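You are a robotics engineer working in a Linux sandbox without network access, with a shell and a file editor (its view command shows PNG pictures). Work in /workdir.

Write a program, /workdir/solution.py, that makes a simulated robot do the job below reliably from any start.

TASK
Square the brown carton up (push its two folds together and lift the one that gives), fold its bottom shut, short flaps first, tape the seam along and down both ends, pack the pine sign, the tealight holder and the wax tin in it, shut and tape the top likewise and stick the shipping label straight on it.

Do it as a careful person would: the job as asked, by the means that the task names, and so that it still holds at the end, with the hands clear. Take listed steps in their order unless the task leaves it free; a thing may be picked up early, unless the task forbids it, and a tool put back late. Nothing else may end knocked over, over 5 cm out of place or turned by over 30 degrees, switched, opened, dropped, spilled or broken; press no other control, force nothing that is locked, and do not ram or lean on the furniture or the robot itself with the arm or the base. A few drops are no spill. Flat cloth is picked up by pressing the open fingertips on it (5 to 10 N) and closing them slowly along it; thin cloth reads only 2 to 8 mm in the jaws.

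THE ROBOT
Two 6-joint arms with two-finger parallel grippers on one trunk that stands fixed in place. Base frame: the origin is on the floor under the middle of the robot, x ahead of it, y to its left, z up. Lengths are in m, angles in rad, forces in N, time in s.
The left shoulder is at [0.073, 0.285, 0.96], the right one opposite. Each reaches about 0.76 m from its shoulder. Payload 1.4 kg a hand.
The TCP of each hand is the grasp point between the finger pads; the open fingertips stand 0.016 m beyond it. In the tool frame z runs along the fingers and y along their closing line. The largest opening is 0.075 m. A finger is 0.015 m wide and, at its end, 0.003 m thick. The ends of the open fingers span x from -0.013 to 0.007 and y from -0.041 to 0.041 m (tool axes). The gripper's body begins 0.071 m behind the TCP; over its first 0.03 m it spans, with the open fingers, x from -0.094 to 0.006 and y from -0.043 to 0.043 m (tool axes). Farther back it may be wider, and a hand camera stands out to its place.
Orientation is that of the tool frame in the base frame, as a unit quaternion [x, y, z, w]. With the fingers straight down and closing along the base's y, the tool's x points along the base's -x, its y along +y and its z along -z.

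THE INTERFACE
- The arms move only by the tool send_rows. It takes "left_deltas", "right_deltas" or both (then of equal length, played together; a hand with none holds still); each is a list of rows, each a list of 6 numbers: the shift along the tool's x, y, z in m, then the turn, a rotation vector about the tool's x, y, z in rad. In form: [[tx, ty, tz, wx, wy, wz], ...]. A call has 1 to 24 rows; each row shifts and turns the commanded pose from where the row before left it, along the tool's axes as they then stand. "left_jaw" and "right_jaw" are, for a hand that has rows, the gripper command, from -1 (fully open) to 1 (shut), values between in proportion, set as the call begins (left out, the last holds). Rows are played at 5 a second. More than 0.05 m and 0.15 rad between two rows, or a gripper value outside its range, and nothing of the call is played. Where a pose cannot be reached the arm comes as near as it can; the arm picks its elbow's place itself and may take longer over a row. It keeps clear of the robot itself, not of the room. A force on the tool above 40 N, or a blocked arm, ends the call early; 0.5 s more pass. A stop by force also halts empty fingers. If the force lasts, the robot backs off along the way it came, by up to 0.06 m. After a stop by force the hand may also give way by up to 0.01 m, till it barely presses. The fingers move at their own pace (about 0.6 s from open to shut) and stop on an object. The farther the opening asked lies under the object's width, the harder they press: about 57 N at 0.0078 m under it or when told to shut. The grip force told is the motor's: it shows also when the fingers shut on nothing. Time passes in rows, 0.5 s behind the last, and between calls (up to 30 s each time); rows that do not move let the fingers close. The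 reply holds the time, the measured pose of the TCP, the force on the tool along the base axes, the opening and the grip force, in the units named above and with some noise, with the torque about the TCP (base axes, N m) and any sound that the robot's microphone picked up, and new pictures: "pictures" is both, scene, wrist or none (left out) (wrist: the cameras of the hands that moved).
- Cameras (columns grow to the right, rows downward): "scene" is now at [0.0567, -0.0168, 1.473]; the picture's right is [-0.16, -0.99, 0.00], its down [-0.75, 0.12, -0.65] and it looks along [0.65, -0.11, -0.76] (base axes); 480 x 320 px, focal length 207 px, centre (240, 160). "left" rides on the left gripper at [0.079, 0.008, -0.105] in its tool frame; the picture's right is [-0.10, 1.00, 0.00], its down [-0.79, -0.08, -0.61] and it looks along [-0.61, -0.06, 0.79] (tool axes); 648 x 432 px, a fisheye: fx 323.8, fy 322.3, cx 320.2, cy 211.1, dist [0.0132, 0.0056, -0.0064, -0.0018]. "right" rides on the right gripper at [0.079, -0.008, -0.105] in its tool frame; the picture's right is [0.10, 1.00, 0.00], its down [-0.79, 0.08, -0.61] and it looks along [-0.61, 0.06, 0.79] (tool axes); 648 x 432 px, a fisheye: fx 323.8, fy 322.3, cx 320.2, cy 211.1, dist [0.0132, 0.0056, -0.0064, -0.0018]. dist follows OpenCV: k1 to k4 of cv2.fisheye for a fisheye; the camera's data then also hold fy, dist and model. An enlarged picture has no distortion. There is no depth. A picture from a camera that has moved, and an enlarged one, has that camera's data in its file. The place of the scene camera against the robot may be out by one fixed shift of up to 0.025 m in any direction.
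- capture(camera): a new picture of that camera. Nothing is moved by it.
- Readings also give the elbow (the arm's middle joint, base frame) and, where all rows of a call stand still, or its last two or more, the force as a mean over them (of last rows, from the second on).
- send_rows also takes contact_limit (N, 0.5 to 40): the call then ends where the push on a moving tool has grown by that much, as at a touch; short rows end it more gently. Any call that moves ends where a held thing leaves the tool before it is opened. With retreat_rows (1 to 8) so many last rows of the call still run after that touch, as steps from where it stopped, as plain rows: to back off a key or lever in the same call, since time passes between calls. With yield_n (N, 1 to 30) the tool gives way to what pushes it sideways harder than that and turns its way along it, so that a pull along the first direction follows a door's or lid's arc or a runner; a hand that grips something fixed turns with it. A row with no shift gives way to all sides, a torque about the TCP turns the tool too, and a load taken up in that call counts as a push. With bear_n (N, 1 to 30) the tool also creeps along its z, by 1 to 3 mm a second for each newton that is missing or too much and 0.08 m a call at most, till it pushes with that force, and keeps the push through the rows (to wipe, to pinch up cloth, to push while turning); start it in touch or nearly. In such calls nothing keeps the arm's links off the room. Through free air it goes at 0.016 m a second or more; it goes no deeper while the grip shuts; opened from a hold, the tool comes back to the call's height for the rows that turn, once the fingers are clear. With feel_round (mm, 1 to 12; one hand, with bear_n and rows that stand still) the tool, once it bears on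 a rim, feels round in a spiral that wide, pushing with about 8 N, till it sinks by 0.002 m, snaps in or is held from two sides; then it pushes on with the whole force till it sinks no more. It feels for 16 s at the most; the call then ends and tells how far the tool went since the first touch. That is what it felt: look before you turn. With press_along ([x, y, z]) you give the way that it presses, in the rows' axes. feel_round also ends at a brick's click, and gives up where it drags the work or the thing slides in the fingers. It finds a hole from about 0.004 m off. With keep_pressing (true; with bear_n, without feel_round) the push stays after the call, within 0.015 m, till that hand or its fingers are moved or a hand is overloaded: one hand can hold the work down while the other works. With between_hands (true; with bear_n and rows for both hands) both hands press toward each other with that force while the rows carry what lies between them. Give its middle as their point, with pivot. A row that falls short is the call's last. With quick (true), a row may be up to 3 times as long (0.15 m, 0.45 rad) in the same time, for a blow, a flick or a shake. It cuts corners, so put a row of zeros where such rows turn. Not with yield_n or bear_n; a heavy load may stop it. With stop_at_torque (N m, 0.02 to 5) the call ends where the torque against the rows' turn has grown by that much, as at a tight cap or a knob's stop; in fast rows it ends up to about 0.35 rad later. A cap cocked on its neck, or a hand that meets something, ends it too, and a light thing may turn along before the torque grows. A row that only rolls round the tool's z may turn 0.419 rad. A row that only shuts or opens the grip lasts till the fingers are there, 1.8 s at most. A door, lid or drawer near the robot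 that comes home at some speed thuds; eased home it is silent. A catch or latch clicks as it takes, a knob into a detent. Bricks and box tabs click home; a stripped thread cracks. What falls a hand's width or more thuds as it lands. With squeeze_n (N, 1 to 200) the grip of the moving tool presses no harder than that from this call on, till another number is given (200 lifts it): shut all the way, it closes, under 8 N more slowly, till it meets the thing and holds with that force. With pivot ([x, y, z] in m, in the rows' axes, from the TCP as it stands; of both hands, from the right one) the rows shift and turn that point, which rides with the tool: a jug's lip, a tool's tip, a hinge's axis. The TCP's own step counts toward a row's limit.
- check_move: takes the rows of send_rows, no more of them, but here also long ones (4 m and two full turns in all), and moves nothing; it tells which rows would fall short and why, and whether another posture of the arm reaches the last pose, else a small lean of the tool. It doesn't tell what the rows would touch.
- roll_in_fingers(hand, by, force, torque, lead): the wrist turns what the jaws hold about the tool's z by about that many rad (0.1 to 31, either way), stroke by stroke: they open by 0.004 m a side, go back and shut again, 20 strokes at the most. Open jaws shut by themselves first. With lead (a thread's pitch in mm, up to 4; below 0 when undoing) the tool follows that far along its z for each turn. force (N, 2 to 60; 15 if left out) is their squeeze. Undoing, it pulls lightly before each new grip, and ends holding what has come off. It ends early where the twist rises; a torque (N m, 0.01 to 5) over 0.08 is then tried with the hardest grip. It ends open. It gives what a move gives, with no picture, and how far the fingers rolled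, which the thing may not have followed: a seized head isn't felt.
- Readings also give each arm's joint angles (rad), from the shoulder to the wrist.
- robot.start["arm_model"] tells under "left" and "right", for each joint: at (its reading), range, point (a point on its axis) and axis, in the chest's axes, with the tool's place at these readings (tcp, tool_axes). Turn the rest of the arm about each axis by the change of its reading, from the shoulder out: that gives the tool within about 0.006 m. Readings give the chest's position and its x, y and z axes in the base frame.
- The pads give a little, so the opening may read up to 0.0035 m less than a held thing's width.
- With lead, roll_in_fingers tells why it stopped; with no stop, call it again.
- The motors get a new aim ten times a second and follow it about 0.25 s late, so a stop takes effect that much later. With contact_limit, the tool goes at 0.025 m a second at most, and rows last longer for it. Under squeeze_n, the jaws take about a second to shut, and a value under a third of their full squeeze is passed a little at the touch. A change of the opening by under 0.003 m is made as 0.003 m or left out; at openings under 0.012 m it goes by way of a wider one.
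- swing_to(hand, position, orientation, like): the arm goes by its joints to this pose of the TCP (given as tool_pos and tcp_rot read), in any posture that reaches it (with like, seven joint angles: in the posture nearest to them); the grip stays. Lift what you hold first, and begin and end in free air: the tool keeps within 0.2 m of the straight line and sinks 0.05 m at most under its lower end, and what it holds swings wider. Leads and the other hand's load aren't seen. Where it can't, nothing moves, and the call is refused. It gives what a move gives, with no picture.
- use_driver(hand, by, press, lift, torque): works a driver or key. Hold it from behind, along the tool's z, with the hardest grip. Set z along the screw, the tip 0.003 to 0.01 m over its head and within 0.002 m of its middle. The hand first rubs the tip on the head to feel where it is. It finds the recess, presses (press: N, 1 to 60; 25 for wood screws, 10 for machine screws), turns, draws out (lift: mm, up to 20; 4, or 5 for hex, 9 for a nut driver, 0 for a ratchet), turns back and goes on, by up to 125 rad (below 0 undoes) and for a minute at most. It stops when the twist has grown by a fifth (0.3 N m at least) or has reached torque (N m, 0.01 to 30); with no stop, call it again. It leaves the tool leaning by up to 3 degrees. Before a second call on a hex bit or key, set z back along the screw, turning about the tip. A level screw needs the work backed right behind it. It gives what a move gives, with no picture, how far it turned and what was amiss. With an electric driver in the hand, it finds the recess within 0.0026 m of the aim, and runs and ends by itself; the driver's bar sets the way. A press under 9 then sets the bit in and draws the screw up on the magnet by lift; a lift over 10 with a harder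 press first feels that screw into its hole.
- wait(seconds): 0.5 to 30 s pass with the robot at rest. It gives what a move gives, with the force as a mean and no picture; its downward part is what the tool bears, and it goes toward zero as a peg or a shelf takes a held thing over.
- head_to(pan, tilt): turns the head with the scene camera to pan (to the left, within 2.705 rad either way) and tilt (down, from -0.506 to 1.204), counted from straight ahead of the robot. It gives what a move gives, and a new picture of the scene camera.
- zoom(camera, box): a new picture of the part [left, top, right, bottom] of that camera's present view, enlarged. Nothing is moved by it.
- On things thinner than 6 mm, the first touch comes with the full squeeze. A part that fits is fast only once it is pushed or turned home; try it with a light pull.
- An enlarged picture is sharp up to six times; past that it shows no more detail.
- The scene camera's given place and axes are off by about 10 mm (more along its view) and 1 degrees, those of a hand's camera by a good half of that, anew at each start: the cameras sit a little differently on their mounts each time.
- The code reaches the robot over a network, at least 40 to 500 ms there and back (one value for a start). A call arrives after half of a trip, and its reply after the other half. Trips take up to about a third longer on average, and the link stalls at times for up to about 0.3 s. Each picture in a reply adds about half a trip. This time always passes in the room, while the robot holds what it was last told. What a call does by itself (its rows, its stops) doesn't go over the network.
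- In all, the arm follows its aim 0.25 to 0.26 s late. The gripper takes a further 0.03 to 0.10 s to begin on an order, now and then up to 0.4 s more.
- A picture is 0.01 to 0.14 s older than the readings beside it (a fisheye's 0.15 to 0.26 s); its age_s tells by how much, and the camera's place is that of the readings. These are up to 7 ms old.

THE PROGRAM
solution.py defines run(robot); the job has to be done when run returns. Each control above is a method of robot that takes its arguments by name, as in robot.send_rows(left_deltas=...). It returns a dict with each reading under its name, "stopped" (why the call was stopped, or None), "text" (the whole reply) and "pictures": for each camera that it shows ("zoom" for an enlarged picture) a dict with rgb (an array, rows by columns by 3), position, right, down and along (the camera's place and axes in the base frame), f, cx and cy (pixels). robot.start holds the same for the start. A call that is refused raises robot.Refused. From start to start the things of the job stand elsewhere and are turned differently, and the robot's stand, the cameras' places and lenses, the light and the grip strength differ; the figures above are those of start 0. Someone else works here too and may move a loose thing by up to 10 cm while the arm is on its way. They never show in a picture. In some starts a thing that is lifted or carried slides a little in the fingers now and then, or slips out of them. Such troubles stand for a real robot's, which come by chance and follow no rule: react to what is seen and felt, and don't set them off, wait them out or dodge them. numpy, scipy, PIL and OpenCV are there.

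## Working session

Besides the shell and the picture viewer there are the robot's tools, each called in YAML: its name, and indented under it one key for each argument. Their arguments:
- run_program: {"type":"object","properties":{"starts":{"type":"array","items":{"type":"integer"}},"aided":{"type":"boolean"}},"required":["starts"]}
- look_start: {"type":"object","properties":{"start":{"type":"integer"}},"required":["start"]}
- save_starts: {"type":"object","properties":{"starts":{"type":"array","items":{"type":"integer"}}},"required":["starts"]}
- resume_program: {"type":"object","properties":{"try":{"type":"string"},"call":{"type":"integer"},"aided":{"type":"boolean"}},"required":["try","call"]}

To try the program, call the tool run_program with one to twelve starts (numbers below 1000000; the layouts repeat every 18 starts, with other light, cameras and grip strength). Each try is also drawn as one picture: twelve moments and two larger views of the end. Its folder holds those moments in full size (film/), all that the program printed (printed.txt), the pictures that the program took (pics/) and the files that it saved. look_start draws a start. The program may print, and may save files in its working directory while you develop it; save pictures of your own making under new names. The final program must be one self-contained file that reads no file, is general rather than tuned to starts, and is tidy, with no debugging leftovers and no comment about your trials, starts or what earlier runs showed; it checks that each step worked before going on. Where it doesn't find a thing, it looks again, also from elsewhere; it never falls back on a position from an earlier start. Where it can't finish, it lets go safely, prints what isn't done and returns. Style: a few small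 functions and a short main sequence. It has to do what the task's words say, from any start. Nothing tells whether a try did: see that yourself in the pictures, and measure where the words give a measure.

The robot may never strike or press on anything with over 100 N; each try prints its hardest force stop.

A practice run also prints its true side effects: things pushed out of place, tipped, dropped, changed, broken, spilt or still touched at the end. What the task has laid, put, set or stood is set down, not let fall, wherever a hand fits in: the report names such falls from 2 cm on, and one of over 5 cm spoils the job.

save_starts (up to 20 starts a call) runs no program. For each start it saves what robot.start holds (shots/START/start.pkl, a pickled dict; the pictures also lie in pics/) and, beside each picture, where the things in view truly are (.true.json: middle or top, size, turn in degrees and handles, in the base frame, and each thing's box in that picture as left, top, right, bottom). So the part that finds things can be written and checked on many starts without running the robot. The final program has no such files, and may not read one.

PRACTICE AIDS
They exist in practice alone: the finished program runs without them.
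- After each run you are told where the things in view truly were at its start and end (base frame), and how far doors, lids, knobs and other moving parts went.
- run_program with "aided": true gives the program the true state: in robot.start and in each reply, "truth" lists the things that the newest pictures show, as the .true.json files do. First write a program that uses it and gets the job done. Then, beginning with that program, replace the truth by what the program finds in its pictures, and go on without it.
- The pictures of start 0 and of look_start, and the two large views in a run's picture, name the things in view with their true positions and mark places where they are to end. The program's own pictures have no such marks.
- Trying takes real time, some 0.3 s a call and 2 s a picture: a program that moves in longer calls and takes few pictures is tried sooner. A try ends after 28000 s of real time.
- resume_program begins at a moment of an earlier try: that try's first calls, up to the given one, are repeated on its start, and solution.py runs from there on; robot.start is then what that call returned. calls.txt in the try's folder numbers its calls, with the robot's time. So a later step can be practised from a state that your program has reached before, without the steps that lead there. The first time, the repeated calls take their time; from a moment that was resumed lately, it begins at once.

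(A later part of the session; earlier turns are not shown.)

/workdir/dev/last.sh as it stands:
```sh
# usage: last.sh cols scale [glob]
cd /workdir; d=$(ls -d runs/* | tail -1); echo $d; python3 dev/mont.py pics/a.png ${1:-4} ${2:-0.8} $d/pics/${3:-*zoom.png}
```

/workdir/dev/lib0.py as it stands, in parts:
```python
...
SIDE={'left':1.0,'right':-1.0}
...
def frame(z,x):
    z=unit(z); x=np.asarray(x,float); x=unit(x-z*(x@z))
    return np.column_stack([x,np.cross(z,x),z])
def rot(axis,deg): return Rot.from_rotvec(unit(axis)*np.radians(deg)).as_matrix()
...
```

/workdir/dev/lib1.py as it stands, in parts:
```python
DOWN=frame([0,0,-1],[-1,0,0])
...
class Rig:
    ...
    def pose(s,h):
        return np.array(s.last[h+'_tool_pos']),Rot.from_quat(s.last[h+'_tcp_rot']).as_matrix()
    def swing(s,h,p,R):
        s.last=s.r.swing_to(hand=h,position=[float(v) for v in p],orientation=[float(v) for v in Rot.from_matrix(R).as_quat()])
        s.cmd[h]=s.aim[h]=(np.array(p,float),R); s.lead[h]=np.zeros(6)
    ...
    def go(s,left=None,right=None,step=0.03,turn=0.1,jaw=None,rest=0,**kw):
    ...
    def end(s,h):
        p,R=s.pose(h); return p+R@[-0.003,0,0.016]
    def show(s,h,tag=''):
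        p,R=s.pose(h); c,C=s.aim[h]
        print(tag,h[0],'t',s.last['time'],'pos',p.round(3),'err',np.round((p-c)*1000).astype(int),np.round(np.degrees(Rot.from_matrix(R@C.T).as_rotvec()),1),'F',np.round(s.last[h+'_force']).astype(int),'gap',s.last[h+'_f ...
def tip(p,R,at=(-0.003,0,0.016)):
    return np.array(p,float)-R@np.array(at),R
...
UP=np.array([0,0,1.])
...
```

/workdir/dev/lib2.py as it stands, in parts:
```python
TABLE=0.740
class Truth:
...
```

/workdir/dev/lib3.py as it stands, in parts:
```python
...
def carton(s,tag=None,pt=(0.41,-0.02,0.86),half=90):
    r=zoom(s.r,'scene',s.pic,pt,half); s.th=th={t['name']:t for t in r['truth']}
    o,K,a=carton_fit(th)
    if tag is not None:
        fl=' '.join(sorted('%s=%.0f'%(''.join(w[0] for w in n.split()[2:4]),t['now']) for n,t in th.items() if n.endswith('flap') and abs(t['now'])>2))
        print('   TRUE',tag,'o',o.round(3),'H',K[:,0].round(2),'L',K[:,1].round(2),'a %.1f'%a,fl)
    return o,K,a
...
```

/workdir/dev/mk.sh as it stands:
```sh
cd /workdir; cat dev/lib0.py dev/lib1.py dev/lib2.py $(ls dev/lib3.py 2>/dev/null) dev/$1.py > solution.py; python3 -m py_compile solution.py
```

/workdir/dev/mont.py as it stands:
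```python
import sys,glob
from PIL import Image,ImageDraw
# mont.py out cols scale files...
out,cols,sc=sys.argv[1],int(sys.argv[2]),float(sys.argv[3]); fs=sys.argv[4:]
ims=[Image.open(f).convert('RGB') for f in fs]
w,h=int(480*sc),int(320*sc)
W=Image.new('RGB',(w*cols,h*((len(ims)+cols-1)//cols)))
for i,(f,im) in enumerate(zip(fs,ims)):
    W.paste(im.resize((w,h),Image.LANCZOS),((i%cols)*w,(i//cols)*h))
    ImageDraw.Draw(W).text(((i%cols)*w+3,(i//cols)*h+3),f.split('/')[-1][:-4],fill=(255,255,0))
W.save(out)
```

View /workdir/pics/all_scene.png

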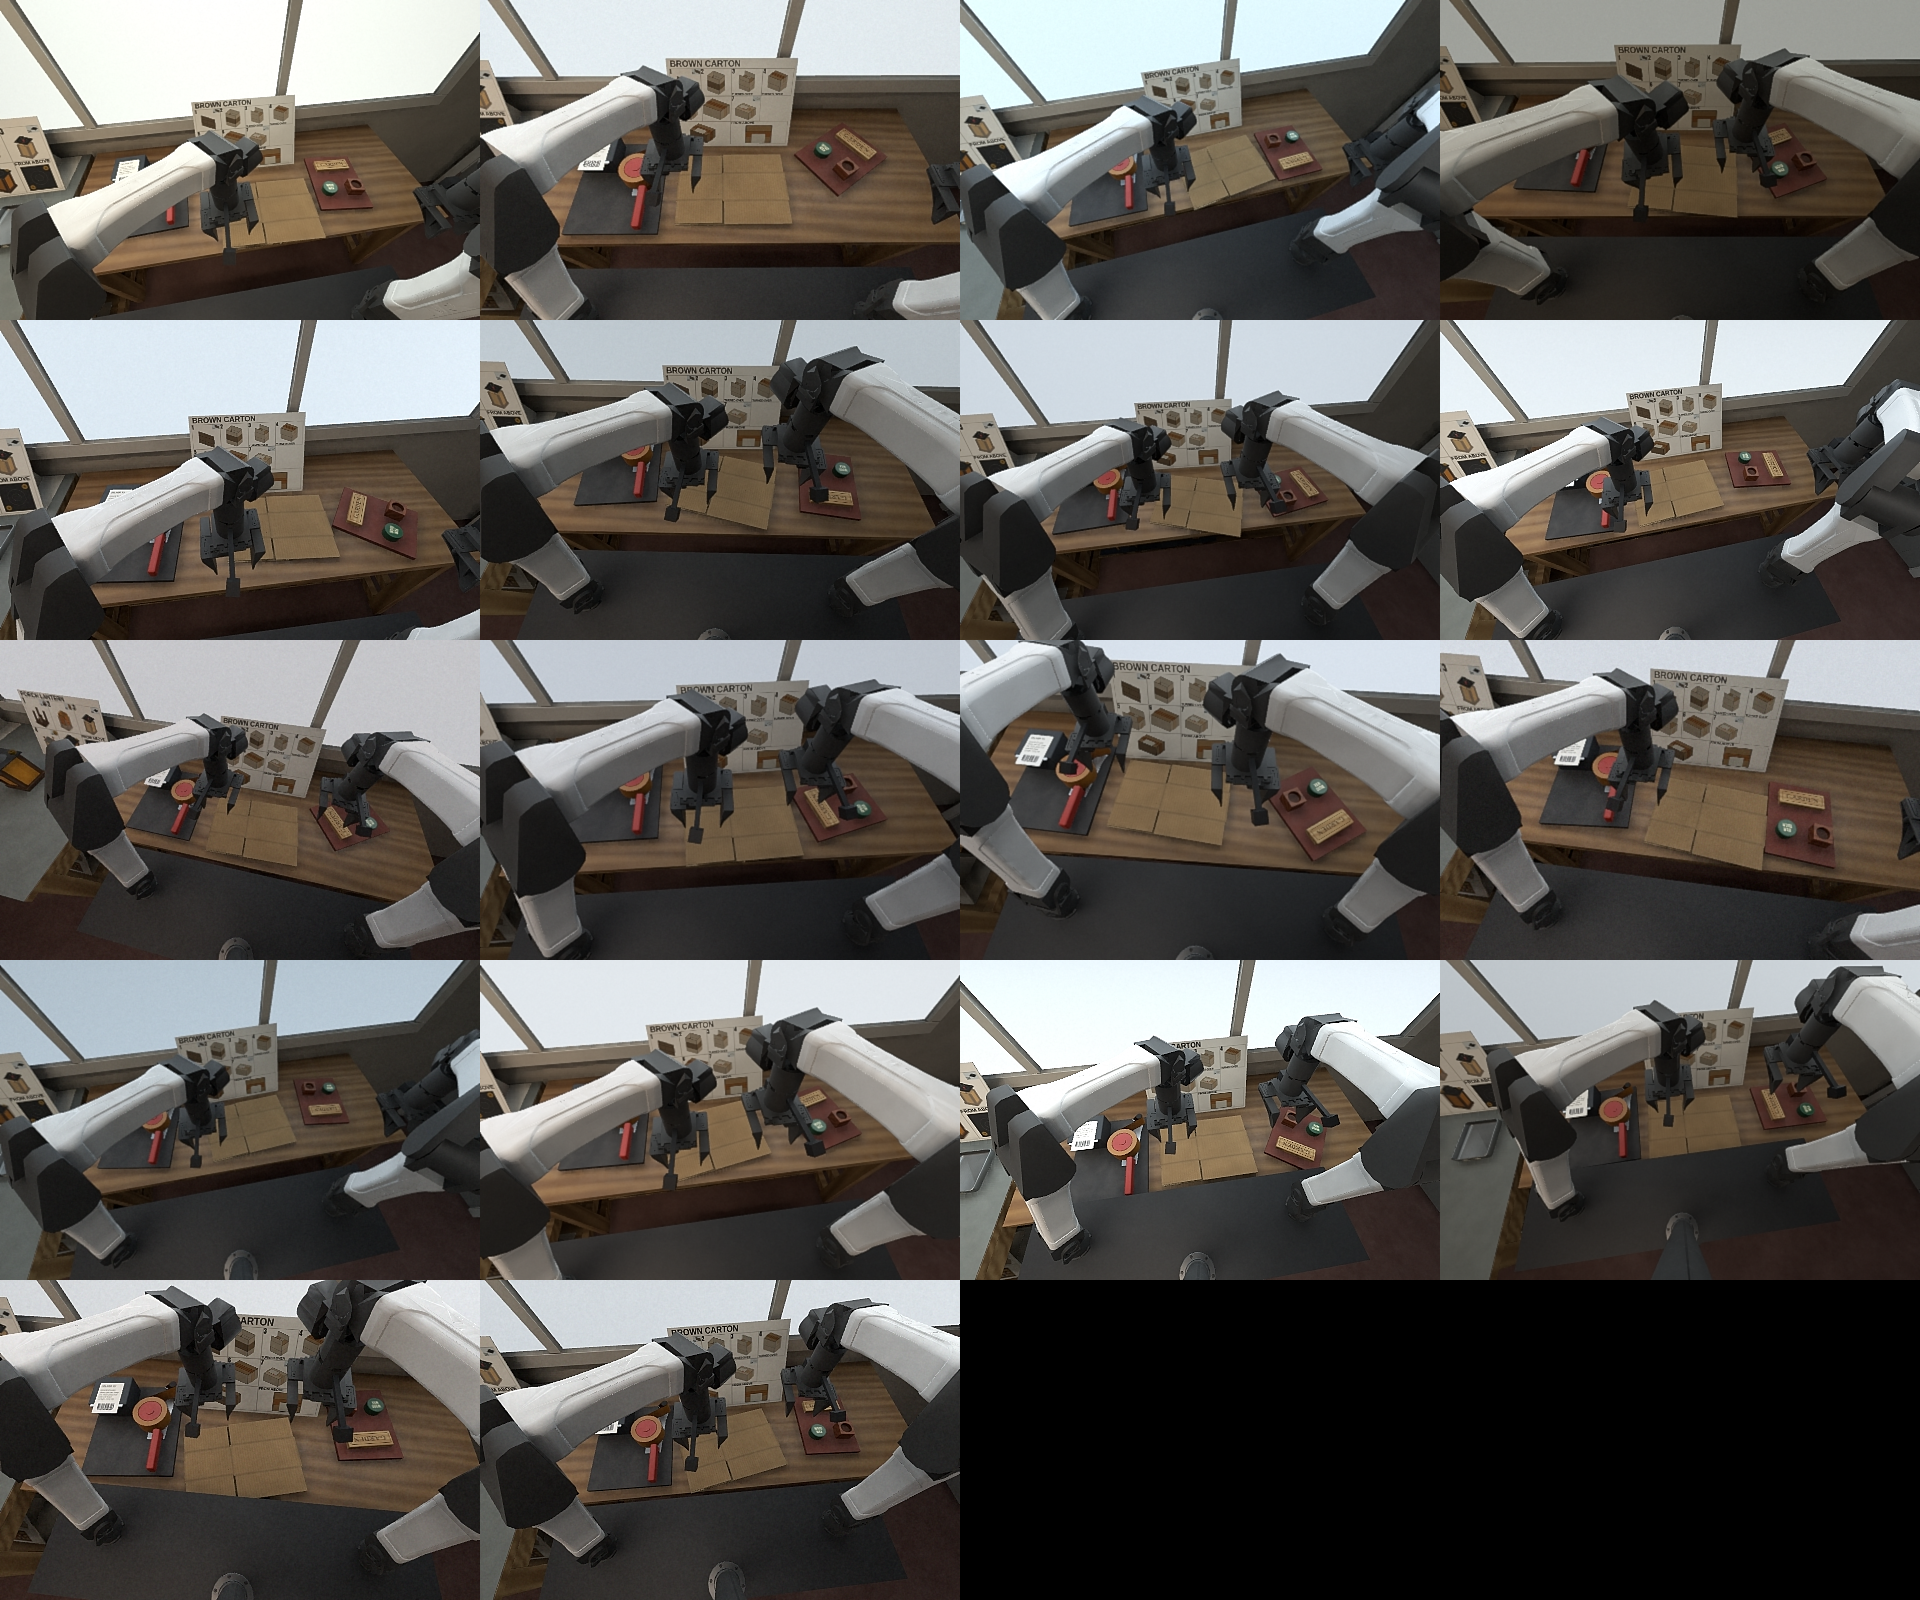

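```bash
cd /workdir && cat >> dev/lib3.py <<'EOF'
def poke(h,o,Y,tau,psi,flip=1,out=0.0):
    f,s=Y[:,0],Y[:,1]; N=-SIDE[h]*s; e=np.cos(np.radians(psi))*f-np.sin(np.radians(psi))*UP
    z=np.cos(np.radians(tau))*N+np.sin(np.radians(tau))*e
    return tip(o-(0.1085+out)*N,frame(z,flip*e),(-0.011 if flip>0 else 0.005,0,0.015))
def tip_over(g,see,o,Y,o1,Y1,half,fork,psi,sign=1,P=6):
    pivot='left' if fork=='right' else 'right'
    def both(o,Y,th,out=0,F=0):
        return {h:(*poke(h,o,Y,30,psi+sign*th if h==fork else 75,1,out),-SIDE[h]*F*Y[:,1]+(0.4*UP if F else 0)) for h in SIDE}
    def way(*ps): return {h:[p[h] for p in ps] for h in SIDE}
    a=both(o+0.1*UP,Y,0,0.03)
    for h in SIDE: g.swing(h,*a[h][:2])
    g.go(**way(both(o,Y,0,0.02)),jaw={fork:-0.3,pivot:1},rest=1)
    g.go(**way(both(o,Y,0,-0.004)),step=0.006,rest=1); g.show('left'); g.show('right')
    g.go(**way(both(o,Y,0,0,P)),step=0.006,rest=2); see.carton('squeezed'); g.show('left'); g.show('right')
    w=Rot.from_matrix(Y1@Y.T).as_rotvec()
    def at(th,clear):
        k=th/90; r=np.radians(th); p=o+(o1-o)*k; p[2]=TABLE+half[0]*np.sin(r)+half[1]*np.cos(r)+clear
        return both(p,Rot.from_rotvec(w*k).as_matrix()@Y,th,0,P)
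    g.go(**way(at(0,0.025)),step=0.01,rest=1); see.carton('lifted')
    g.go(**way(*[at(t,0.025) for t in (15,30,45)]),step=0.012,turn=0.08,rest=1); see.carton('45')
    g.go(**way(*[at(t,0.025) for t in (60,75,90)]),step=0.012,turn=0.08,rest=1); see.carton('90'); g.show('left'); g.show('right')
    g.go(**way(at(90,-0.004)),step=0.005,rest=1); see.carton('down')
    p=np.array([*o1[:2],TABLE+half[0]])
    g.go(**way(both(p,Y1,90,0.0),both(p,Y1,90,0.025)),step=0.008,rest=1); see.carton('let go')
EOF
cat > dev/e17.py <<'EOF'
def run(robot):
    g=Rig(robot); see=Truth(robot)
    for h in SIDE: g.swing(h,*g.pose(h))
    g.go(right=(g.pose('right')[0]+[0,-0.1,0.03],g.pose('right')[1]))
    o,K,a=see.carton('start'); Y=rot(UP,np.degrees(np.arctan2(K[1,0],K[0,0])))
    tip_over(g,see,o,Y,np.array([0.40,-0.04,0]),np.eye(3),(0.127,0.0785),'left',38)
EOF
sh dev/mk.sh e17; tail -2 runs/033_start1/calls.txt
```

```text
124 193.4 s zoom
125 193.5 s zoom
```

resume_program:
  try: "033_start1"
  call: 125
  aided: true

```text
start 1: the program ran to its end; ended at 218 s after 21 calls; force stops 0; side effects: order carton back is still touched; picture: runs/034_start1/film.png
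truly, at the start (base frame, m): pine sign middle [0.591, -0.479, 0.764], turned -143.0 degrees; brown carton inside top [0.385, 0.045, 0.818], turned -90.0 degrees; tealight holder middle [0.481, -0.409, 0.775], turned -149.0 degrees; wax tin middle [0.562, -0.354, 0.769], turned -145.0 degrees; shipping label middle [0.505, 0.407, 0.83], turned -90.0 degrees; brown carton left bottom flap middle [0.345, 0.075, 0.748], turned to 0.0 degrees (shut 90.0, open 0.0); brown carton front bottom flap middle [0.341, 0.045, 0.742], turned to 0.0 degrees (shut 90.0, open 0.0); brown carton left wall middle [0.43, 0.075, 0.748], turned to 2.0 degrees (shut 90.0, open 0.0); red tape gun middle [0.434, 0.267, 0.784], turned 0.0 degrees; brown carton left top flap middle [0.515, 0.075, 0.748], turned to 0.0 degrees (shut 90.0, open 0.0); brown carton back bottom flap middle [0.341, -0.105, 0.751], turned to 0.0 degrees (shut 90.0, open 0.0); brown carton front top flap middle [0.519, 0.045, 0.742], turned to 0.0 degrees (shut 90.0, open 0.0); brown carton back wall middle [0.43, -0.105, 0.751], turned to 178.0 degrees (shut 90.0, open 0.0); brown carton right bottom flap middle [0.345, -0.135, 0.744], turned to -0.0 degrees (shut 90.0, open 0.0); black work board middle [0.44, 0.335, 0.747], turned -90.0 degrees; brown carton right wall middle [0.43, -0.135, 0.744], turned to 2.0 degrees (shut 90.0, open 0.0)
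truly, at the end (base frame, m): brown carton middle [0.422, -0.086, 0.742], turned -91.0 degrees; pine sign middle [0.591, -0.479, 0.764], turned -143.0 degrees; tealight holder middle [0.481, -0.409, 0.775], turned -149.0 degrees; wax tin middle [0.562, -0.354, 0.769], turned -145.0 degrees; shipping label middle [0.505, 0.407, 0.83], turned -90.0 degrees; brown carton back wall middle [0.422, -0.106, 0.894], turned to 98.1 degrees (shut 90.0, open 0.0); brown carton back bottom flap middle [0.333, -0.105, 0.894], turned to 0.0 degrees (shut 90.0, open 0.0); brown carton right wall middle [0.42, -0.203, 0.818], turned to 81.9 degrees (shut 90.0, open 0.0); brown carton right bottom flap middle [0.335, -0.202, 0.817], turned to -0.0 degrees (shut 90.0, open 0.0); brown carton left wall middle [0.423, 0.011, 0.818], turned to 81.9 degrees (shut 90.0, open 0.0); brown carton back top flap middle [0.51, -0.108, 0.894], turned to 0.0 degrees (shut 90.0, open 0.0); brown carton left bottom flap middle [0.338, 0.012, 0.818], turned to 0.3 degrees (shut 90.0, open 0.0); brown carton right top flap middle [0.505, -0.204, 0.817], turned to -0.0 degrees (shut 90.0, open 0.0); brown carton left top flap middle [0.508, 0.009, 0.818], turned to 1.2 degrees (shut 90.0, open 0.0); red tape gun middle [0.434, 0.267, 0.784], turned 0.0 degrees; brown carton front bottom flap middle [0.333, -0.084, 0.742], turned to 1.1 degrees (shut 90.0, open 0.0)
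truly, parts that move: brown carton left bottom flap turns from 90 (shut) to 0 (open) degrees: 0 at the start, 0 to 0.3 on the way, 0.3 at the end; brown carton front bottom flap turns from 90 (shut) to 0 (open) degrees: 0 at the start, 0 to 1.2 on the way, 1.1 at the end; brown carton left wall turns from 90 (shut) to 0 (open) degrees: 2 at the start, 2 to 135 on the way, 81.9 at the end; brown carton left top flap turns from 90 (shut) to 0 (open) degrees: 0 at the start, 0 to 1.3 on the way, 1.2 at the end; brown carton back bottom flap turns from 90 (shut) to 0 (open) degrees: 0 at the start, 0 to 0 on the way, 0 at the end; brown carton front top flap turns from 90 (shut) to 0 (open) degrees: 0 at the start, 0 to 0.1 on the way, 0.1 at the end; brown carton back wall turns from 90 (shut) to 0 (open) degrees: 178 at the start, 45 to 178 on the way, 98.1 at the end; brown carton right bottom flap turns from 90 (shut) to 0 (open) degrees: -0 at the start, -0 to -0 on the way, -0 at the end
   TRUE start o [ 0.427 -0.114  0.818] H [ 1.   -0.03  0.  ] L [ 0.03  1.   -0.  ] a 90.1 
 l t 203.8 pos [0.434 0.008 0.821] err [ 1 -1  3] [-0.3 -0.4 -0.2] F [-4  4  6] gap 0.0488
 r t 203.8 pos [ 0.42  -0.237  0.811] err [-4  0 -5] [ 0.1  1.2 -0.3] F [ 6 -5 -3] gap 0.0
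   TRUE squeezed o [ 0.428 -0.113  0.819] H [ 1.   -0.05 -0.  ] L [0.05 1.   0.  ] a 88.4 
 l t 205.3 pos [0.428 0.005 0.821] err [-5 -8  4] [-0.8 -0.3 -1.9] F [ 2  1 -2] gap 0.0488
 r t 205.3 pos [ 0.422 -0.234  0.817] err [-2  7  0] [1.8 0.7 0.1] F [-4  0 -1] gap 0.0
   TRUE lifted o [ 0.428 -0.112  0.819] H [ 1.   -0.05 -0.  ] L [0.05 1.   0.  ] a 88.3 
   TRUE 45 o [ 0.423 -0.082  0.818] H [ 1. -0. -0.] L [ 0.  1. -0.] a 94.0 
   TRUE 90 o [ 0.422 -0.085  0.819] H [ 1.   -0.01 -0.  ] L [0.01 1.   0.  ] a 90.2 
 l t 213.4 pos [0.398 0.07  0.903] err [  0 -17  12] [-4.3 -1.  -0.3] F [-11  -2   0] gap 0.0488
 r t 213.4 pos [ 0.403 -0.146  0.909] err [ 3 21 19] [ 5.5 -2.5  3.2] F [ 2 -3  7] gap 0.0
   TRUE down o [ 0.422 -0.079  0.818] H [ 1.   -0.01  0.  ] L [0.01 1.   0.  ] a 94.7 
   TRUE let go o [ 0.422 -0.096  0.818] H [ 1.   -0.01 -0.  ] L [0.01 1.   0.  ] a 82.0
```

```bash
cd /workdir && sh dev/last.sh 3 0.9
```

```text
runs/034_start1
```

View /workdir/pics/a.png

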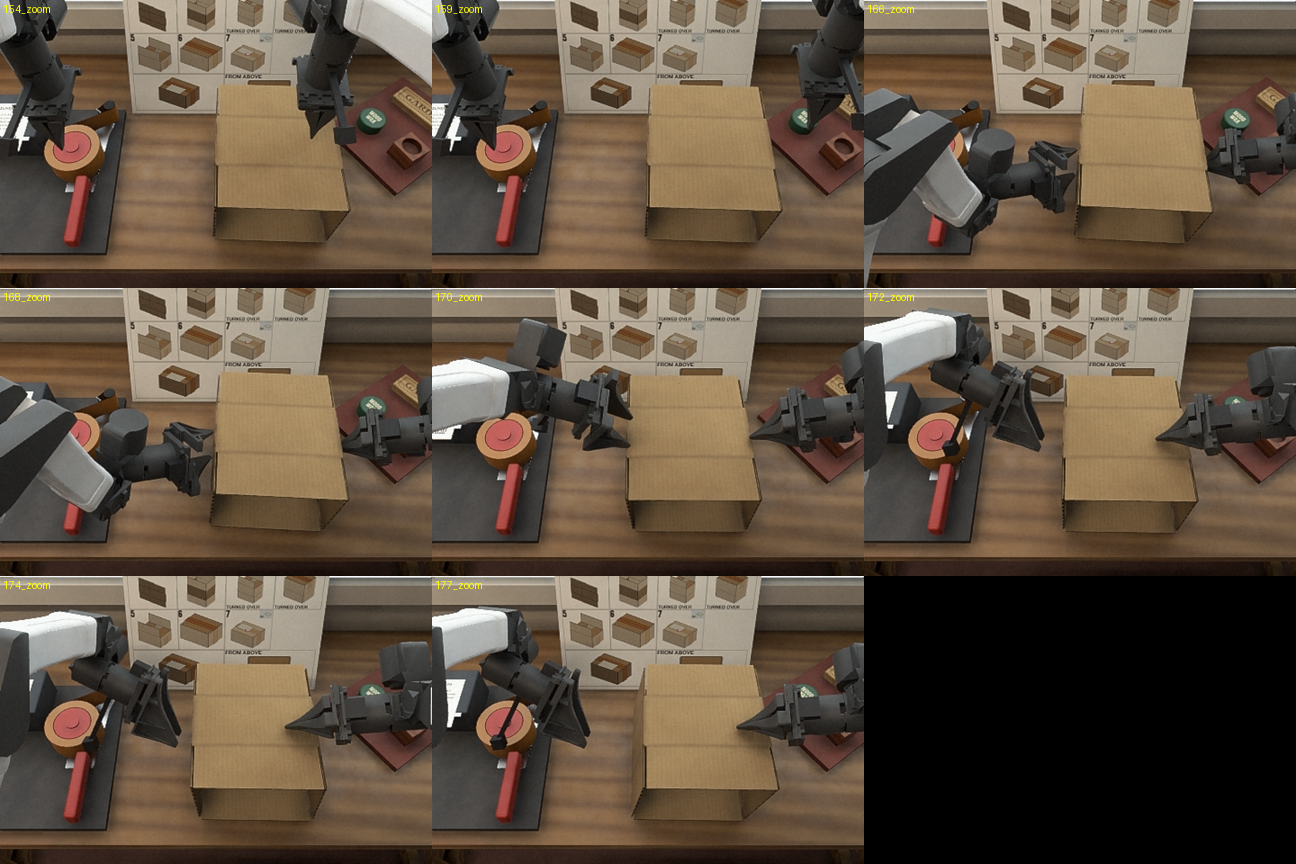

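```bash
cd /workdir && python3 - <<'EOF'
s=open('dev/lib3.py').read()
s=s.replace("""step=0.01,rest=1); see.carton('lifted')""","""step=0.01,rest=1); z=see.carton('lifted')[0][2]; g.show('left'); g.show('right')
    if z<o[2]+0.01: return""").replace("P=6","P=12")
open('dev/lib3.py','w').write(s)
EOF
sh dev/mk.sh e17
```

```text
(no output)
```

resume_program:
  try: "033_start1"
  call: 125
  aided: true

```text
start 1: the program ran to its end; ended at 207 s after 13 calls; force stops 0; side effects: order carton right is still touched; order carton left is still touched; picture: runs/035_start1/film.png
truly, at the start (base frame, m): pine sign middle [0.591, -0.479, 0.764], turned -143.0 degrees; brown carton inside top [0.385, 0.045, 0.818], turned -90.0 degrees; tealight holder middle [0.481, -0.409, 0.775], turned -149.0 degrees; wax tin middle [0.562, -0.354, 0.769], turned -145.0 degrees; shipping label middle [0.505, 0.407, 0.83], turned -90.0 degrees; brown carton left bottom flap middle [0.345, 0.075, 0.748], turned to 0.0 degrees (shut 90.0, open 0.0); brown carton front bottom flap middle [0.341, 0.045, 0.742], turned to 0.0 degrees (shut 90.0, open 0.0); brown carton left wall middle [0.43, 0.075, 0.748], turned to 2.0 degrees (shut 90.0, open 0.0); red tape gun middle [0.434, 0.267, 0.784], turned 0.0 degrees; brown carton left top flap middle [0.515, 0.075, 0.748], turned to 0.0 degrees (shut 90.0, open 0.0); brown carton back bottom flap middle [0.341, -0.105, 0.751], turned to 0.0 degrees (shut 90.0, open 0.0); brown carton front top flap middle [0.519, 0.045, 0.742], turned to 0.0 degrees (shut 90.0, open 0.0); brown carton back wall middle [0.43, -0.105, 0.751], turned to 178.0 degrees (shut 90.0, open 0.0); brown carton right bottom flap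 middle [0.345, -0.135, 0.744], turned to -0.0 degrees (shut 90.0, open 0.0); black work board middle [0.44, 0.335, 0.747], turned -90.0 degrees; brown carton right wall middle [0.43, -0.135, 0.744], turned to 2.0 degrees (shut 90.0, open 0.0)
truly, at the end (base frame, m): brown carton middle [0.427, -0.11, 0.742], turned -93.0 degrees; pine sign middle [0.591, -0.479, 0.764], turned -143.0 degrees; wax tin middle [0.562, -0.354, 0.769], turned -145.0 degrees; shipping label middle [0.505, 0.407, 0.83], turned -90.0 degrees; brown carton left wall middle [0.433, -0.005, 0.819], turned to 88.6 degrees (shut 90.0, open 0.0); brown carton right wall middle [0.421, -0.218, 0.819], turned to 88.6 degrees (shut 90.0, open 0.0); brown carton right bottom flap middle [0.336, -0.213, 0.818], turned to -0.0 degrees (shut 90.0, open 0.0); brown carton left bottom flap middle [0.348, 0.0, 0.819], turned to 0.3 degrees (shut 90.0, open 0.0); brown carton left top flap middle [0.518, -0.01, 0.819], turned to 1.2 degrees (shut 90.0, open 0.0); brown carton right top flap middle [0.506, -0.223, 0.818], turned to -0.0 degrees (shut 90.0, open 0.0); brown carton back wall middle [0.427, -0.113, 0.895], turned to 91.4 degrees (shut 90.0, open 0.0); brown carton back bottom flap middle [0.338, -0.108, 0.895], turned to 0.0 degrees (shut 90.0, open 0.0); brown carton back top flap middle [0.516, -0.118, 0.895], turned to 0.0 degrees (shut 90.0, open 0.0); brown carton front bottom flap middle [0.339, -0.105, 0.743], turned to 1.2 degrees (shut 90.0, open 0.0); brown carton front top flap middle [0.516, -0.114, 0.742], turned to 0.1 degrees (shut 90.0, open 0.0); red work board middle [0.551, -0.422, 0.747], turned -145.0 degrees
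truly, parts that move: brown carton left bottom flap turns from 90 (shut) to 0 (open) degrees: 0 at the start, 0 to 0.3 on the way, 0.3 at the end; brown carton front bottom flap turns from 90 (shut) to 0 (open) degrees: 0 at the start, 0 to 1.2 on the way, 1.2 at the end; brown carton left wall turns from 90 (shut) to 0 (open) degrees: 2 at the start, 2 to 90.1 on the way, 88.6 at the end; brown carton left top flap turns from 90 (shut) to 0 (open) degrees: 0 at the start, 0 to 1.2 on the way, 1.2 at the end; brown carton back bottom flap turns from 90 (shut) to 0 (open) degrees: 0 at the start, 0 to 0 on the way, 0 at the end; brown carton front top flap turns from 90 (shut) to 0 (open) degrees: 0 at the start, 0 to 0.1 on the way, 0.1 at the end; brown carton back wall turns from 90 (shut) to 0 (open) degrees: 178 at the start, 89.9 to 178 on the way, 91.4 at the end; brown carton right bottom flap turns from 90 (shut) to 0 (open) degrees: -0 at the start, -0 to -0 on the way, -0 at the end
   TRUE start o [ 0.428 -0.114  0.819] H [ 1.   -0.03  0.  ] L [ 0.03  1.   -0.  ] a 90.1 
 l t 203.8 pos [0.434 0.008 0.821] err [ 1 -1  4] [-0.2 -0.5 -0.1] F [-4  4  5] gap 0.0488
 r t 203.8 pos [ 0.42  -0.237  0.812] err [-4  0 -5] [ 0.1  1.2 -0.1] F [ 6 -5 -3] gap 0.0
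   TRUE squeezed o [ 0.427 -0.112  0.819] H [ 1.   -0.05 -0.  ] L [0.05 1.   0.  ] a 88.5 
 l t 205.8 pos [0.428 0.004 0.823] err [-5 -9  6] [-0.9 -0.6 -2. ] F [ 2  6 -1] gap 0.0488
 r t 205.8 pos [ 0.421 -0.232  0.818] err [-3  9  1] [2.1 0.8 0.3] F [-4 -5 -1] gap 0.0
   TRUE lifted o [ 0.427 -0.111  0.819] H [ 1.   -0.05  0.  ] L [0.05 1.   0.  ] a 88.8 
 l t 207.2 pos [0.429 0.004 0.848] err [-4 -9  6] [-1.4 -1.3 -2.4] F [ 4  6 -6] gap 0.0488
 r t 207.2 pos [ 0.421 -0.232  0.841] err [-3  9 -1] [2.1 0.8 0.5] F [ 0 -7 -5] gap 0.0
```

```bash
cd /workdir && cat > dev/e18.py <<'EOF'
def run(robot):
    g=Rig(robot); see=Truth(robot)
    for h in SIDE: g.swing(h,*g.pose(h))
    g.go(right=(g.pose('right')[0]+[0,-0.1,0.03],g.pose('right')[1]))
    for tau,flip,P in ((30,-1,12),(60,-1,12),(18,1,20)):
        o,K,a=see.carton('start'); Y=rot(UP,np.degrees(np.arctan2(K[1,0],K[0,0])))
        def both(z,out=0,F=0):
            return {h:(*poke(h,o+z*UP,Y,tau,75,flip,out),-SIDE[h]*F*Y[:,1]) for h in SIDE}
        a=both(0.1,0.03)
        try:
            for h in SIDE: g.swing(h,*a[h][:2])
        except robot.Refused as e: print(e); continue
        g.go(**both(0,0.02),jaw=1,rest=1)
        g.go(**both(0,-0.004),step=0.006,rest=1)
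        g.go(**both(0,0,P),step=0.006,rest=2)
        g.go(**both(0.03,0,P),step=0.005,rest=3); see.carton((tau,flip)); g.show('left'); g.show('right')
        g.go(**both(0,0,P),step=0.005,rest=1)
        g.go(**both(0,0.025),step=0.008,rest=1); g.go(**both(0.1,0.03))
EOF
sh dev/mk.sh e18
```

```text
(no output)
```

resume_program:
  try: "033_start1"
  call: 125
  aided: true

```text
start 1: the program ran to its end; ended at 228 s after 28 calls; force stops 0; side effects: none; picture: runs/036_start1/film.png
truly, at the start (base frame, m): pine sign middle [0.591, -0.479, 0.764], turned -143.0 degrees; brown carton inside top [0.385, 0.045, 0.818], turned -90.0 degrees; tealight holder middle [0.481, -0.409, 0.775], turned -149.0 degrees; wax tin middle [0.562, -0.354, 0.769], turned -145.0 degrees; shipping label middle [0.505, 0.407, 0.83], turned -90.0 degrees; brown carton left bottom flap middle [0.345, 0.075, 0.748], turned to 0.0 degrees (shut 90.0, open 0.0); brown carton front bottom flap middle [0.341, 0.045, 0.742], turned to 0.0 degrees (shut 90.0, open 0.0); brown carton left wall middle [0.43, 0.075, 0.748], turned to 2.0 degrees (shut 90.0, open 0.0); red tape gun middle [0.434, 0.267, 0.784], turned 0.0 degrees; brown carton left top flap middle [0.515, 0.075, 0.748], turned to 0.0 degrees (shut 90.0, open 0.0); brown carton back bottom flap middle [0.341, -0.105, 0.751], turned to 0.0 degrees (shut 90.0, open 0.0); brown carton front top flap middle [0.519, 0.045, 0.742], turned to 0.0 degrees (shut 90.0, open 0.0); brown carton back wall middle [0.43, -0.105, 0.751], turned to 178.0 degrees (shut 90.0, open 0.0); brown carton right bottom flap middle [0.345, -0.135, 0.744], turned to -0.0 degrees (shut 90.0, open 0.0); black work board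 middle [0.44, 0.335, 0.747], turned -90.0 degrees; brown carton right wall middle [0.43, -0.135, 0.744], turned to 2.0 degrees (shut 90.0, open 0.0)
truly, at the end (base frame, m): brown carton middle [0.457, 0.076, 0.742], turned -97.0 degrees; pine sign middle [0.591, -0.479, 0.764], turned -143.0 degrees; brown carton inside top [0.412, 0.081, 0.818], turned -97.0 degrees; tealight holder middle [0.481, -0.409, 0.775], turned -149.0 degrees; wax tin middle [0.562, -0.354, 0.769], turned -145.0 degrees; shipping label middle [0.505, 0.407, 0.83], turned -90.0 degrees; brown carton back wall middle [0.444, -0.029, 0.852], turned to 135.0 degrees (shut 90.0, open 0.0); brown carton back bottom flap middle [0.355, -0.019, 0.852], turned to 0.0 degrees (shut 90.0, open 0.0); brown carton left wall middle [0.463, 0.129, 0.798], turned to 45.0 degrees (shut 90.0, open 0.0); brown carton left bottom flap middle [0.379, 0.139, 0.798], turned to 0.4 degrees (shut 90.0, open 0.0); brown carton back top flap middle [0.532, -0.04, 0.852], turned to 0.0 degrees (shut 90.0, open 0.0); brown carton left top flap middle [0.547, 0.118, 0.798], turned to 1.2 degrees (shut 90.0, open 0.0); brown carton front bottom flap middle [0.368, 0.087, 0.742], turned to 0.9 degrees (shut 90.0, open 0.0); brown carton right wall middle [0.437, -0.082, 0.795], turned to 45.0 degrees (shut 90.0, open 0.0); brown carton right bottom flap middle [0.353, -0.072, 0.795], turned to -0.0 degrees (shut 90.0, open 0.0); brown carton right top flap middle [0.521, -0.093, 0.795], turned to -0.0 degrees (shut 90.0, open 0.0)
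truly, parts that move: brown carton left bottom flap turns from 90 (shut) to 0 (open) degrees: 0 at the start, 0 to 0.4 on the way, 0.4 at the end; brown carton front bottom flap turns from 90 (shut) to 0 (open) degrees: 0 at the start, 0 to 1.2 on the way, 0.9 at the end; brown carton left wall turns from 90 (shut) to 0 (open) degrees: 2 at the start, 2 to 90.1 on the way, 45 at the end; brown carton left top flap turns from 90 (shut) to 0 (open) degrees: 0 at the start, 0 to 1.2 on the way, 1.2 at the end; brown carton back bottom flap turns from 90 (shut) to 0 (open) degrees: 0 at the start, 0 to 0 on the way, 0 at the end; brown carton front top flap turns from 90 (shut) to 0 (open) degrees: 0 at the start, 0 to 0 on the way, 0 at the end; brown carton back wall turns from 90 (shut) to 0 (open) degrees: 178 at the start, 89.9 to 178 on the way, 135 at the end; brown carton right bottom flap turns from 90 (shut) to 0 (open) degrees: -0 at the start, -0 to -0 on the way, -0 at the end
   TRUE start o [ 0.428 -0.114  0.819] H [ 1.   -0.03  0.  ] L [ 0.03  1.   -0.  ] a 90.1 
OUT OF REACH left [0.4305 0.006  0.8216] [-0.3376  0.8167  2.0362 -0.3838 -0.9053 -2.0623] -0.0033135065017861898
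OUT OF REACH left [0.4305 0.0068 0.8216] [-0.3356  0.8161  2.0369 -0.382  -0.9066 -2.0598] -0.0008031838988040718
   TRUE (30, -1) o [ 0.429 -0.108  0.837] H [ 1.   -0.03  0.  ] L [ 0.03  0.97 -0.23] a 54.4 
 l t 207.7 pos [ 0.416 -0.009  0.86 ] err [-15 -19   9] [-3.  -1.4 -4.5] F [ 6  0 -5] gap 0.0
 r t 207.7 pos [ 0.414 -0.222  0.85 ] err [-9 16 -2] [2.4 2.7 1.9] F [ 6 -5 -6] gap 0.0
   TRUE start o [ 0.43  -0.088  0.809] H [ 1.   -0.03  0.  ] L [0.03 1.   0.  ] a 60.0 
   TRUE (60, -1) o [ 0.443 -0.028  0.793] H [ 0.99 -0.12 -0.  ] L [0.12 0.99 0.  ] a 40.8 
 l t 222.4 pos [ 0.42  -0.006  0.873] err [-12 -39  24] [-8.8 -1.7 -6.8] F [ 0  0 -6] gap 0.0
 r t 222.4 pos [ 0.412 -0.174  0.863] err [-12  33  14] [8.9 0.9 4.5] F [-1 -1 -5] gap 0.0
   TRUE start o [0.45  0.023 0.796] H [ 0.99 -0.12  0.  ] L [0.12 0.99 0.  ] a 45.0 
it found no way there; nothing moved
```

```bash
cd /workdir && ls runs/036_start1/pics runs/036_start1/film runs/035_start1/pics; sh dev/last.sh 2 1.3 '16[0-9]_zoom.png'
```

```text
runs/035_start1/pics:
155_zoom.json
155_zoom.png
156_scene.json
156_scene.png
160_zoom.json
160_zoom.png
167_zoom.json
167_zoom.png
169_zoom.json
169_zoom.png

runs/036_start1/film:
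00_193s.png
01_193s.png
02_195s.png
03_195s.png
04_195s.png
05_205s.png
06_205s.png
07_216s.png
08_216s.png
09_216s.png
10_228s.png
11_228s.png

runs/036_start1/pics:
155_zoom.json
155_zoom.png
156_scene.json
156_scene.png
160_zoom.json
160_zoom.png
168_zoom.json
168_zoom.png
172_zoom.json
172_zoom.png
180_zoom.json
180_zoom.png
184_zoom.json
184_zoom.png
runs/036_start1
```

View /workdir/pics/a.png

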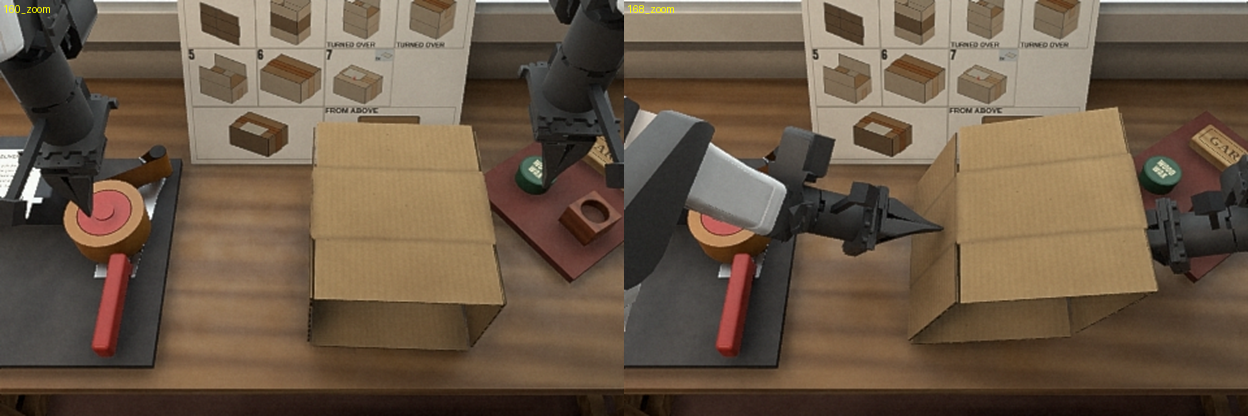

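View /workdir/runs/035_start1/film.png

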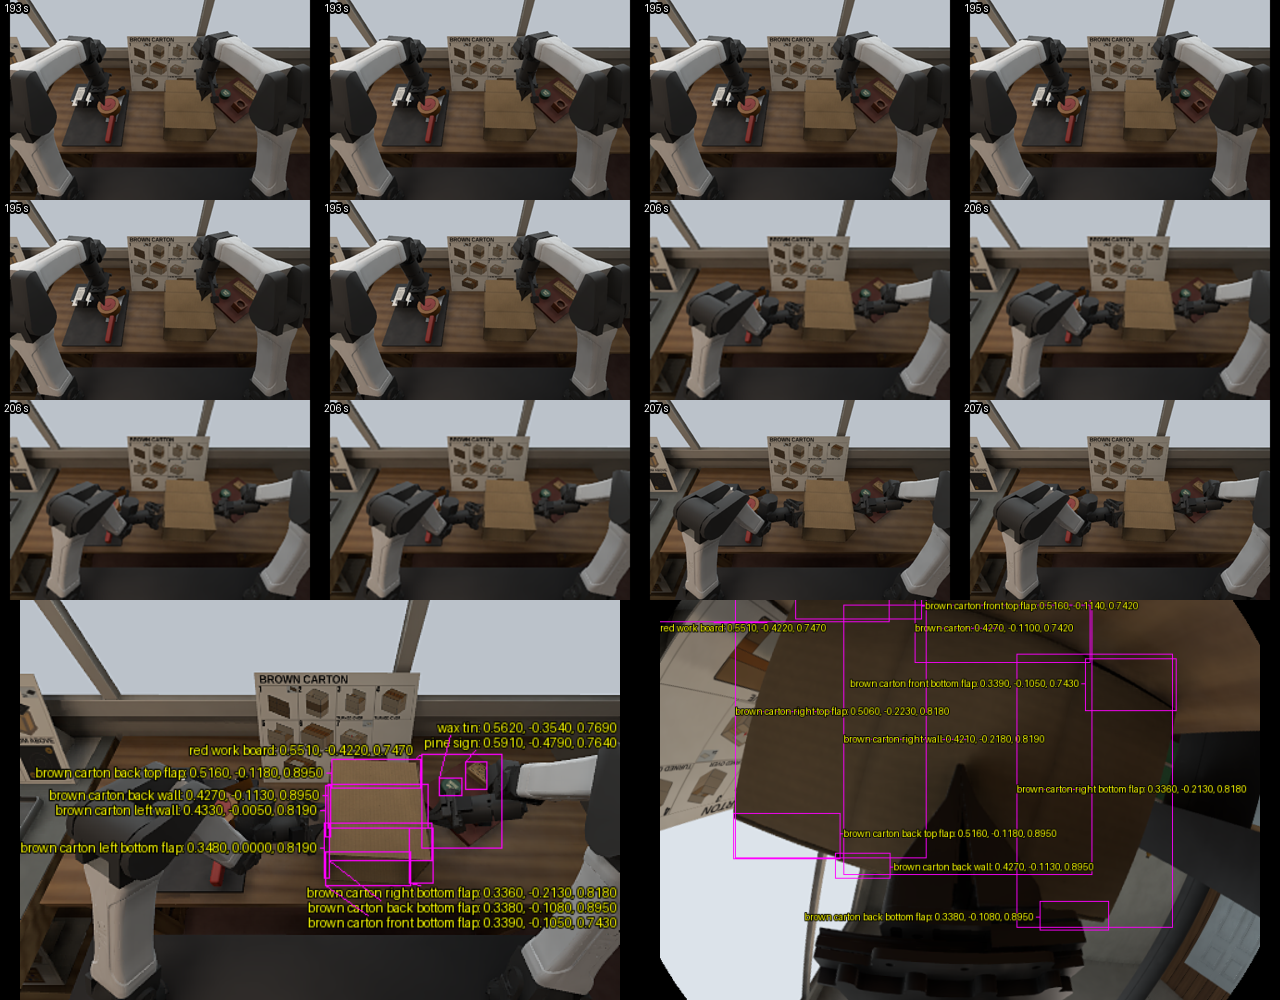

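```bash
cd /workdir && cat > dev/e19.py <<'EOF'
def run(robot):
    g=Rig(robot); see=Truth(robot)
    g.swing('left',*tip([0.35,0.30,0.92],DOWN))
    g.swing('right',*tip([0.40,-0.15,0.85],DOWN))
    sg=1
    for name,R,at,jaw in (('vertical',DOWN,(-0.003,0,0.016),1),('slant side 30',rot([0,1,0],30)@DOWN,(-0.011,0,0.016),1),('straight side 30',rot([0,1,0],-30)@DOWN,(0.005,0,0.016),1),('slant 10',rot([0,1,0],10)@DOWN,(-0.011,0,0.016),1),('straight 10',rot([0,1,0],-10)@DOWN,(0.005,0,0.016),1),('back 30',rot([1,0,0],30)@DOWN,(-0.003,0,0.016),1),('open straight 30',rot([0,1,0],-30)@DOWN,(0.005,0,0.016),-0.3)):
        o,K,a=see.carton(); P=np.array([o[0],o[1]-0.02,0.7525]); g.at['right']=np.array(at)
        T=lambda d,z: tip(P+[0,d,z],R,at)
        g.go(right=T(0,0.02),jaw=jaw,rest=1)
        g.go(right=[T(0,-0.006),(*T(0,-0.001),-8*UP)],step=0.004,rest=1); p0=g.end('right'); o0=see.carton()[0]
        g.go(right=(*T(-0.03*sg,-0.001),-8*UP-2*sg*np.array([0,1,0])),step=0.004,rest=1); p1=g.end('right'); o1=see.carton()[0]
        print(name,'hand',((p1-p0)*1000).round(),'carton',((o1-o0)*1000).round(),'F',g.last['right_force'])
        g.go(right=[T(-0.03*sg,0),T(-0.03*sg,0.03)],step=0.01); sg=-sg
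EOF
sh dev/mk.sh e19
```

```text
(no output)
```

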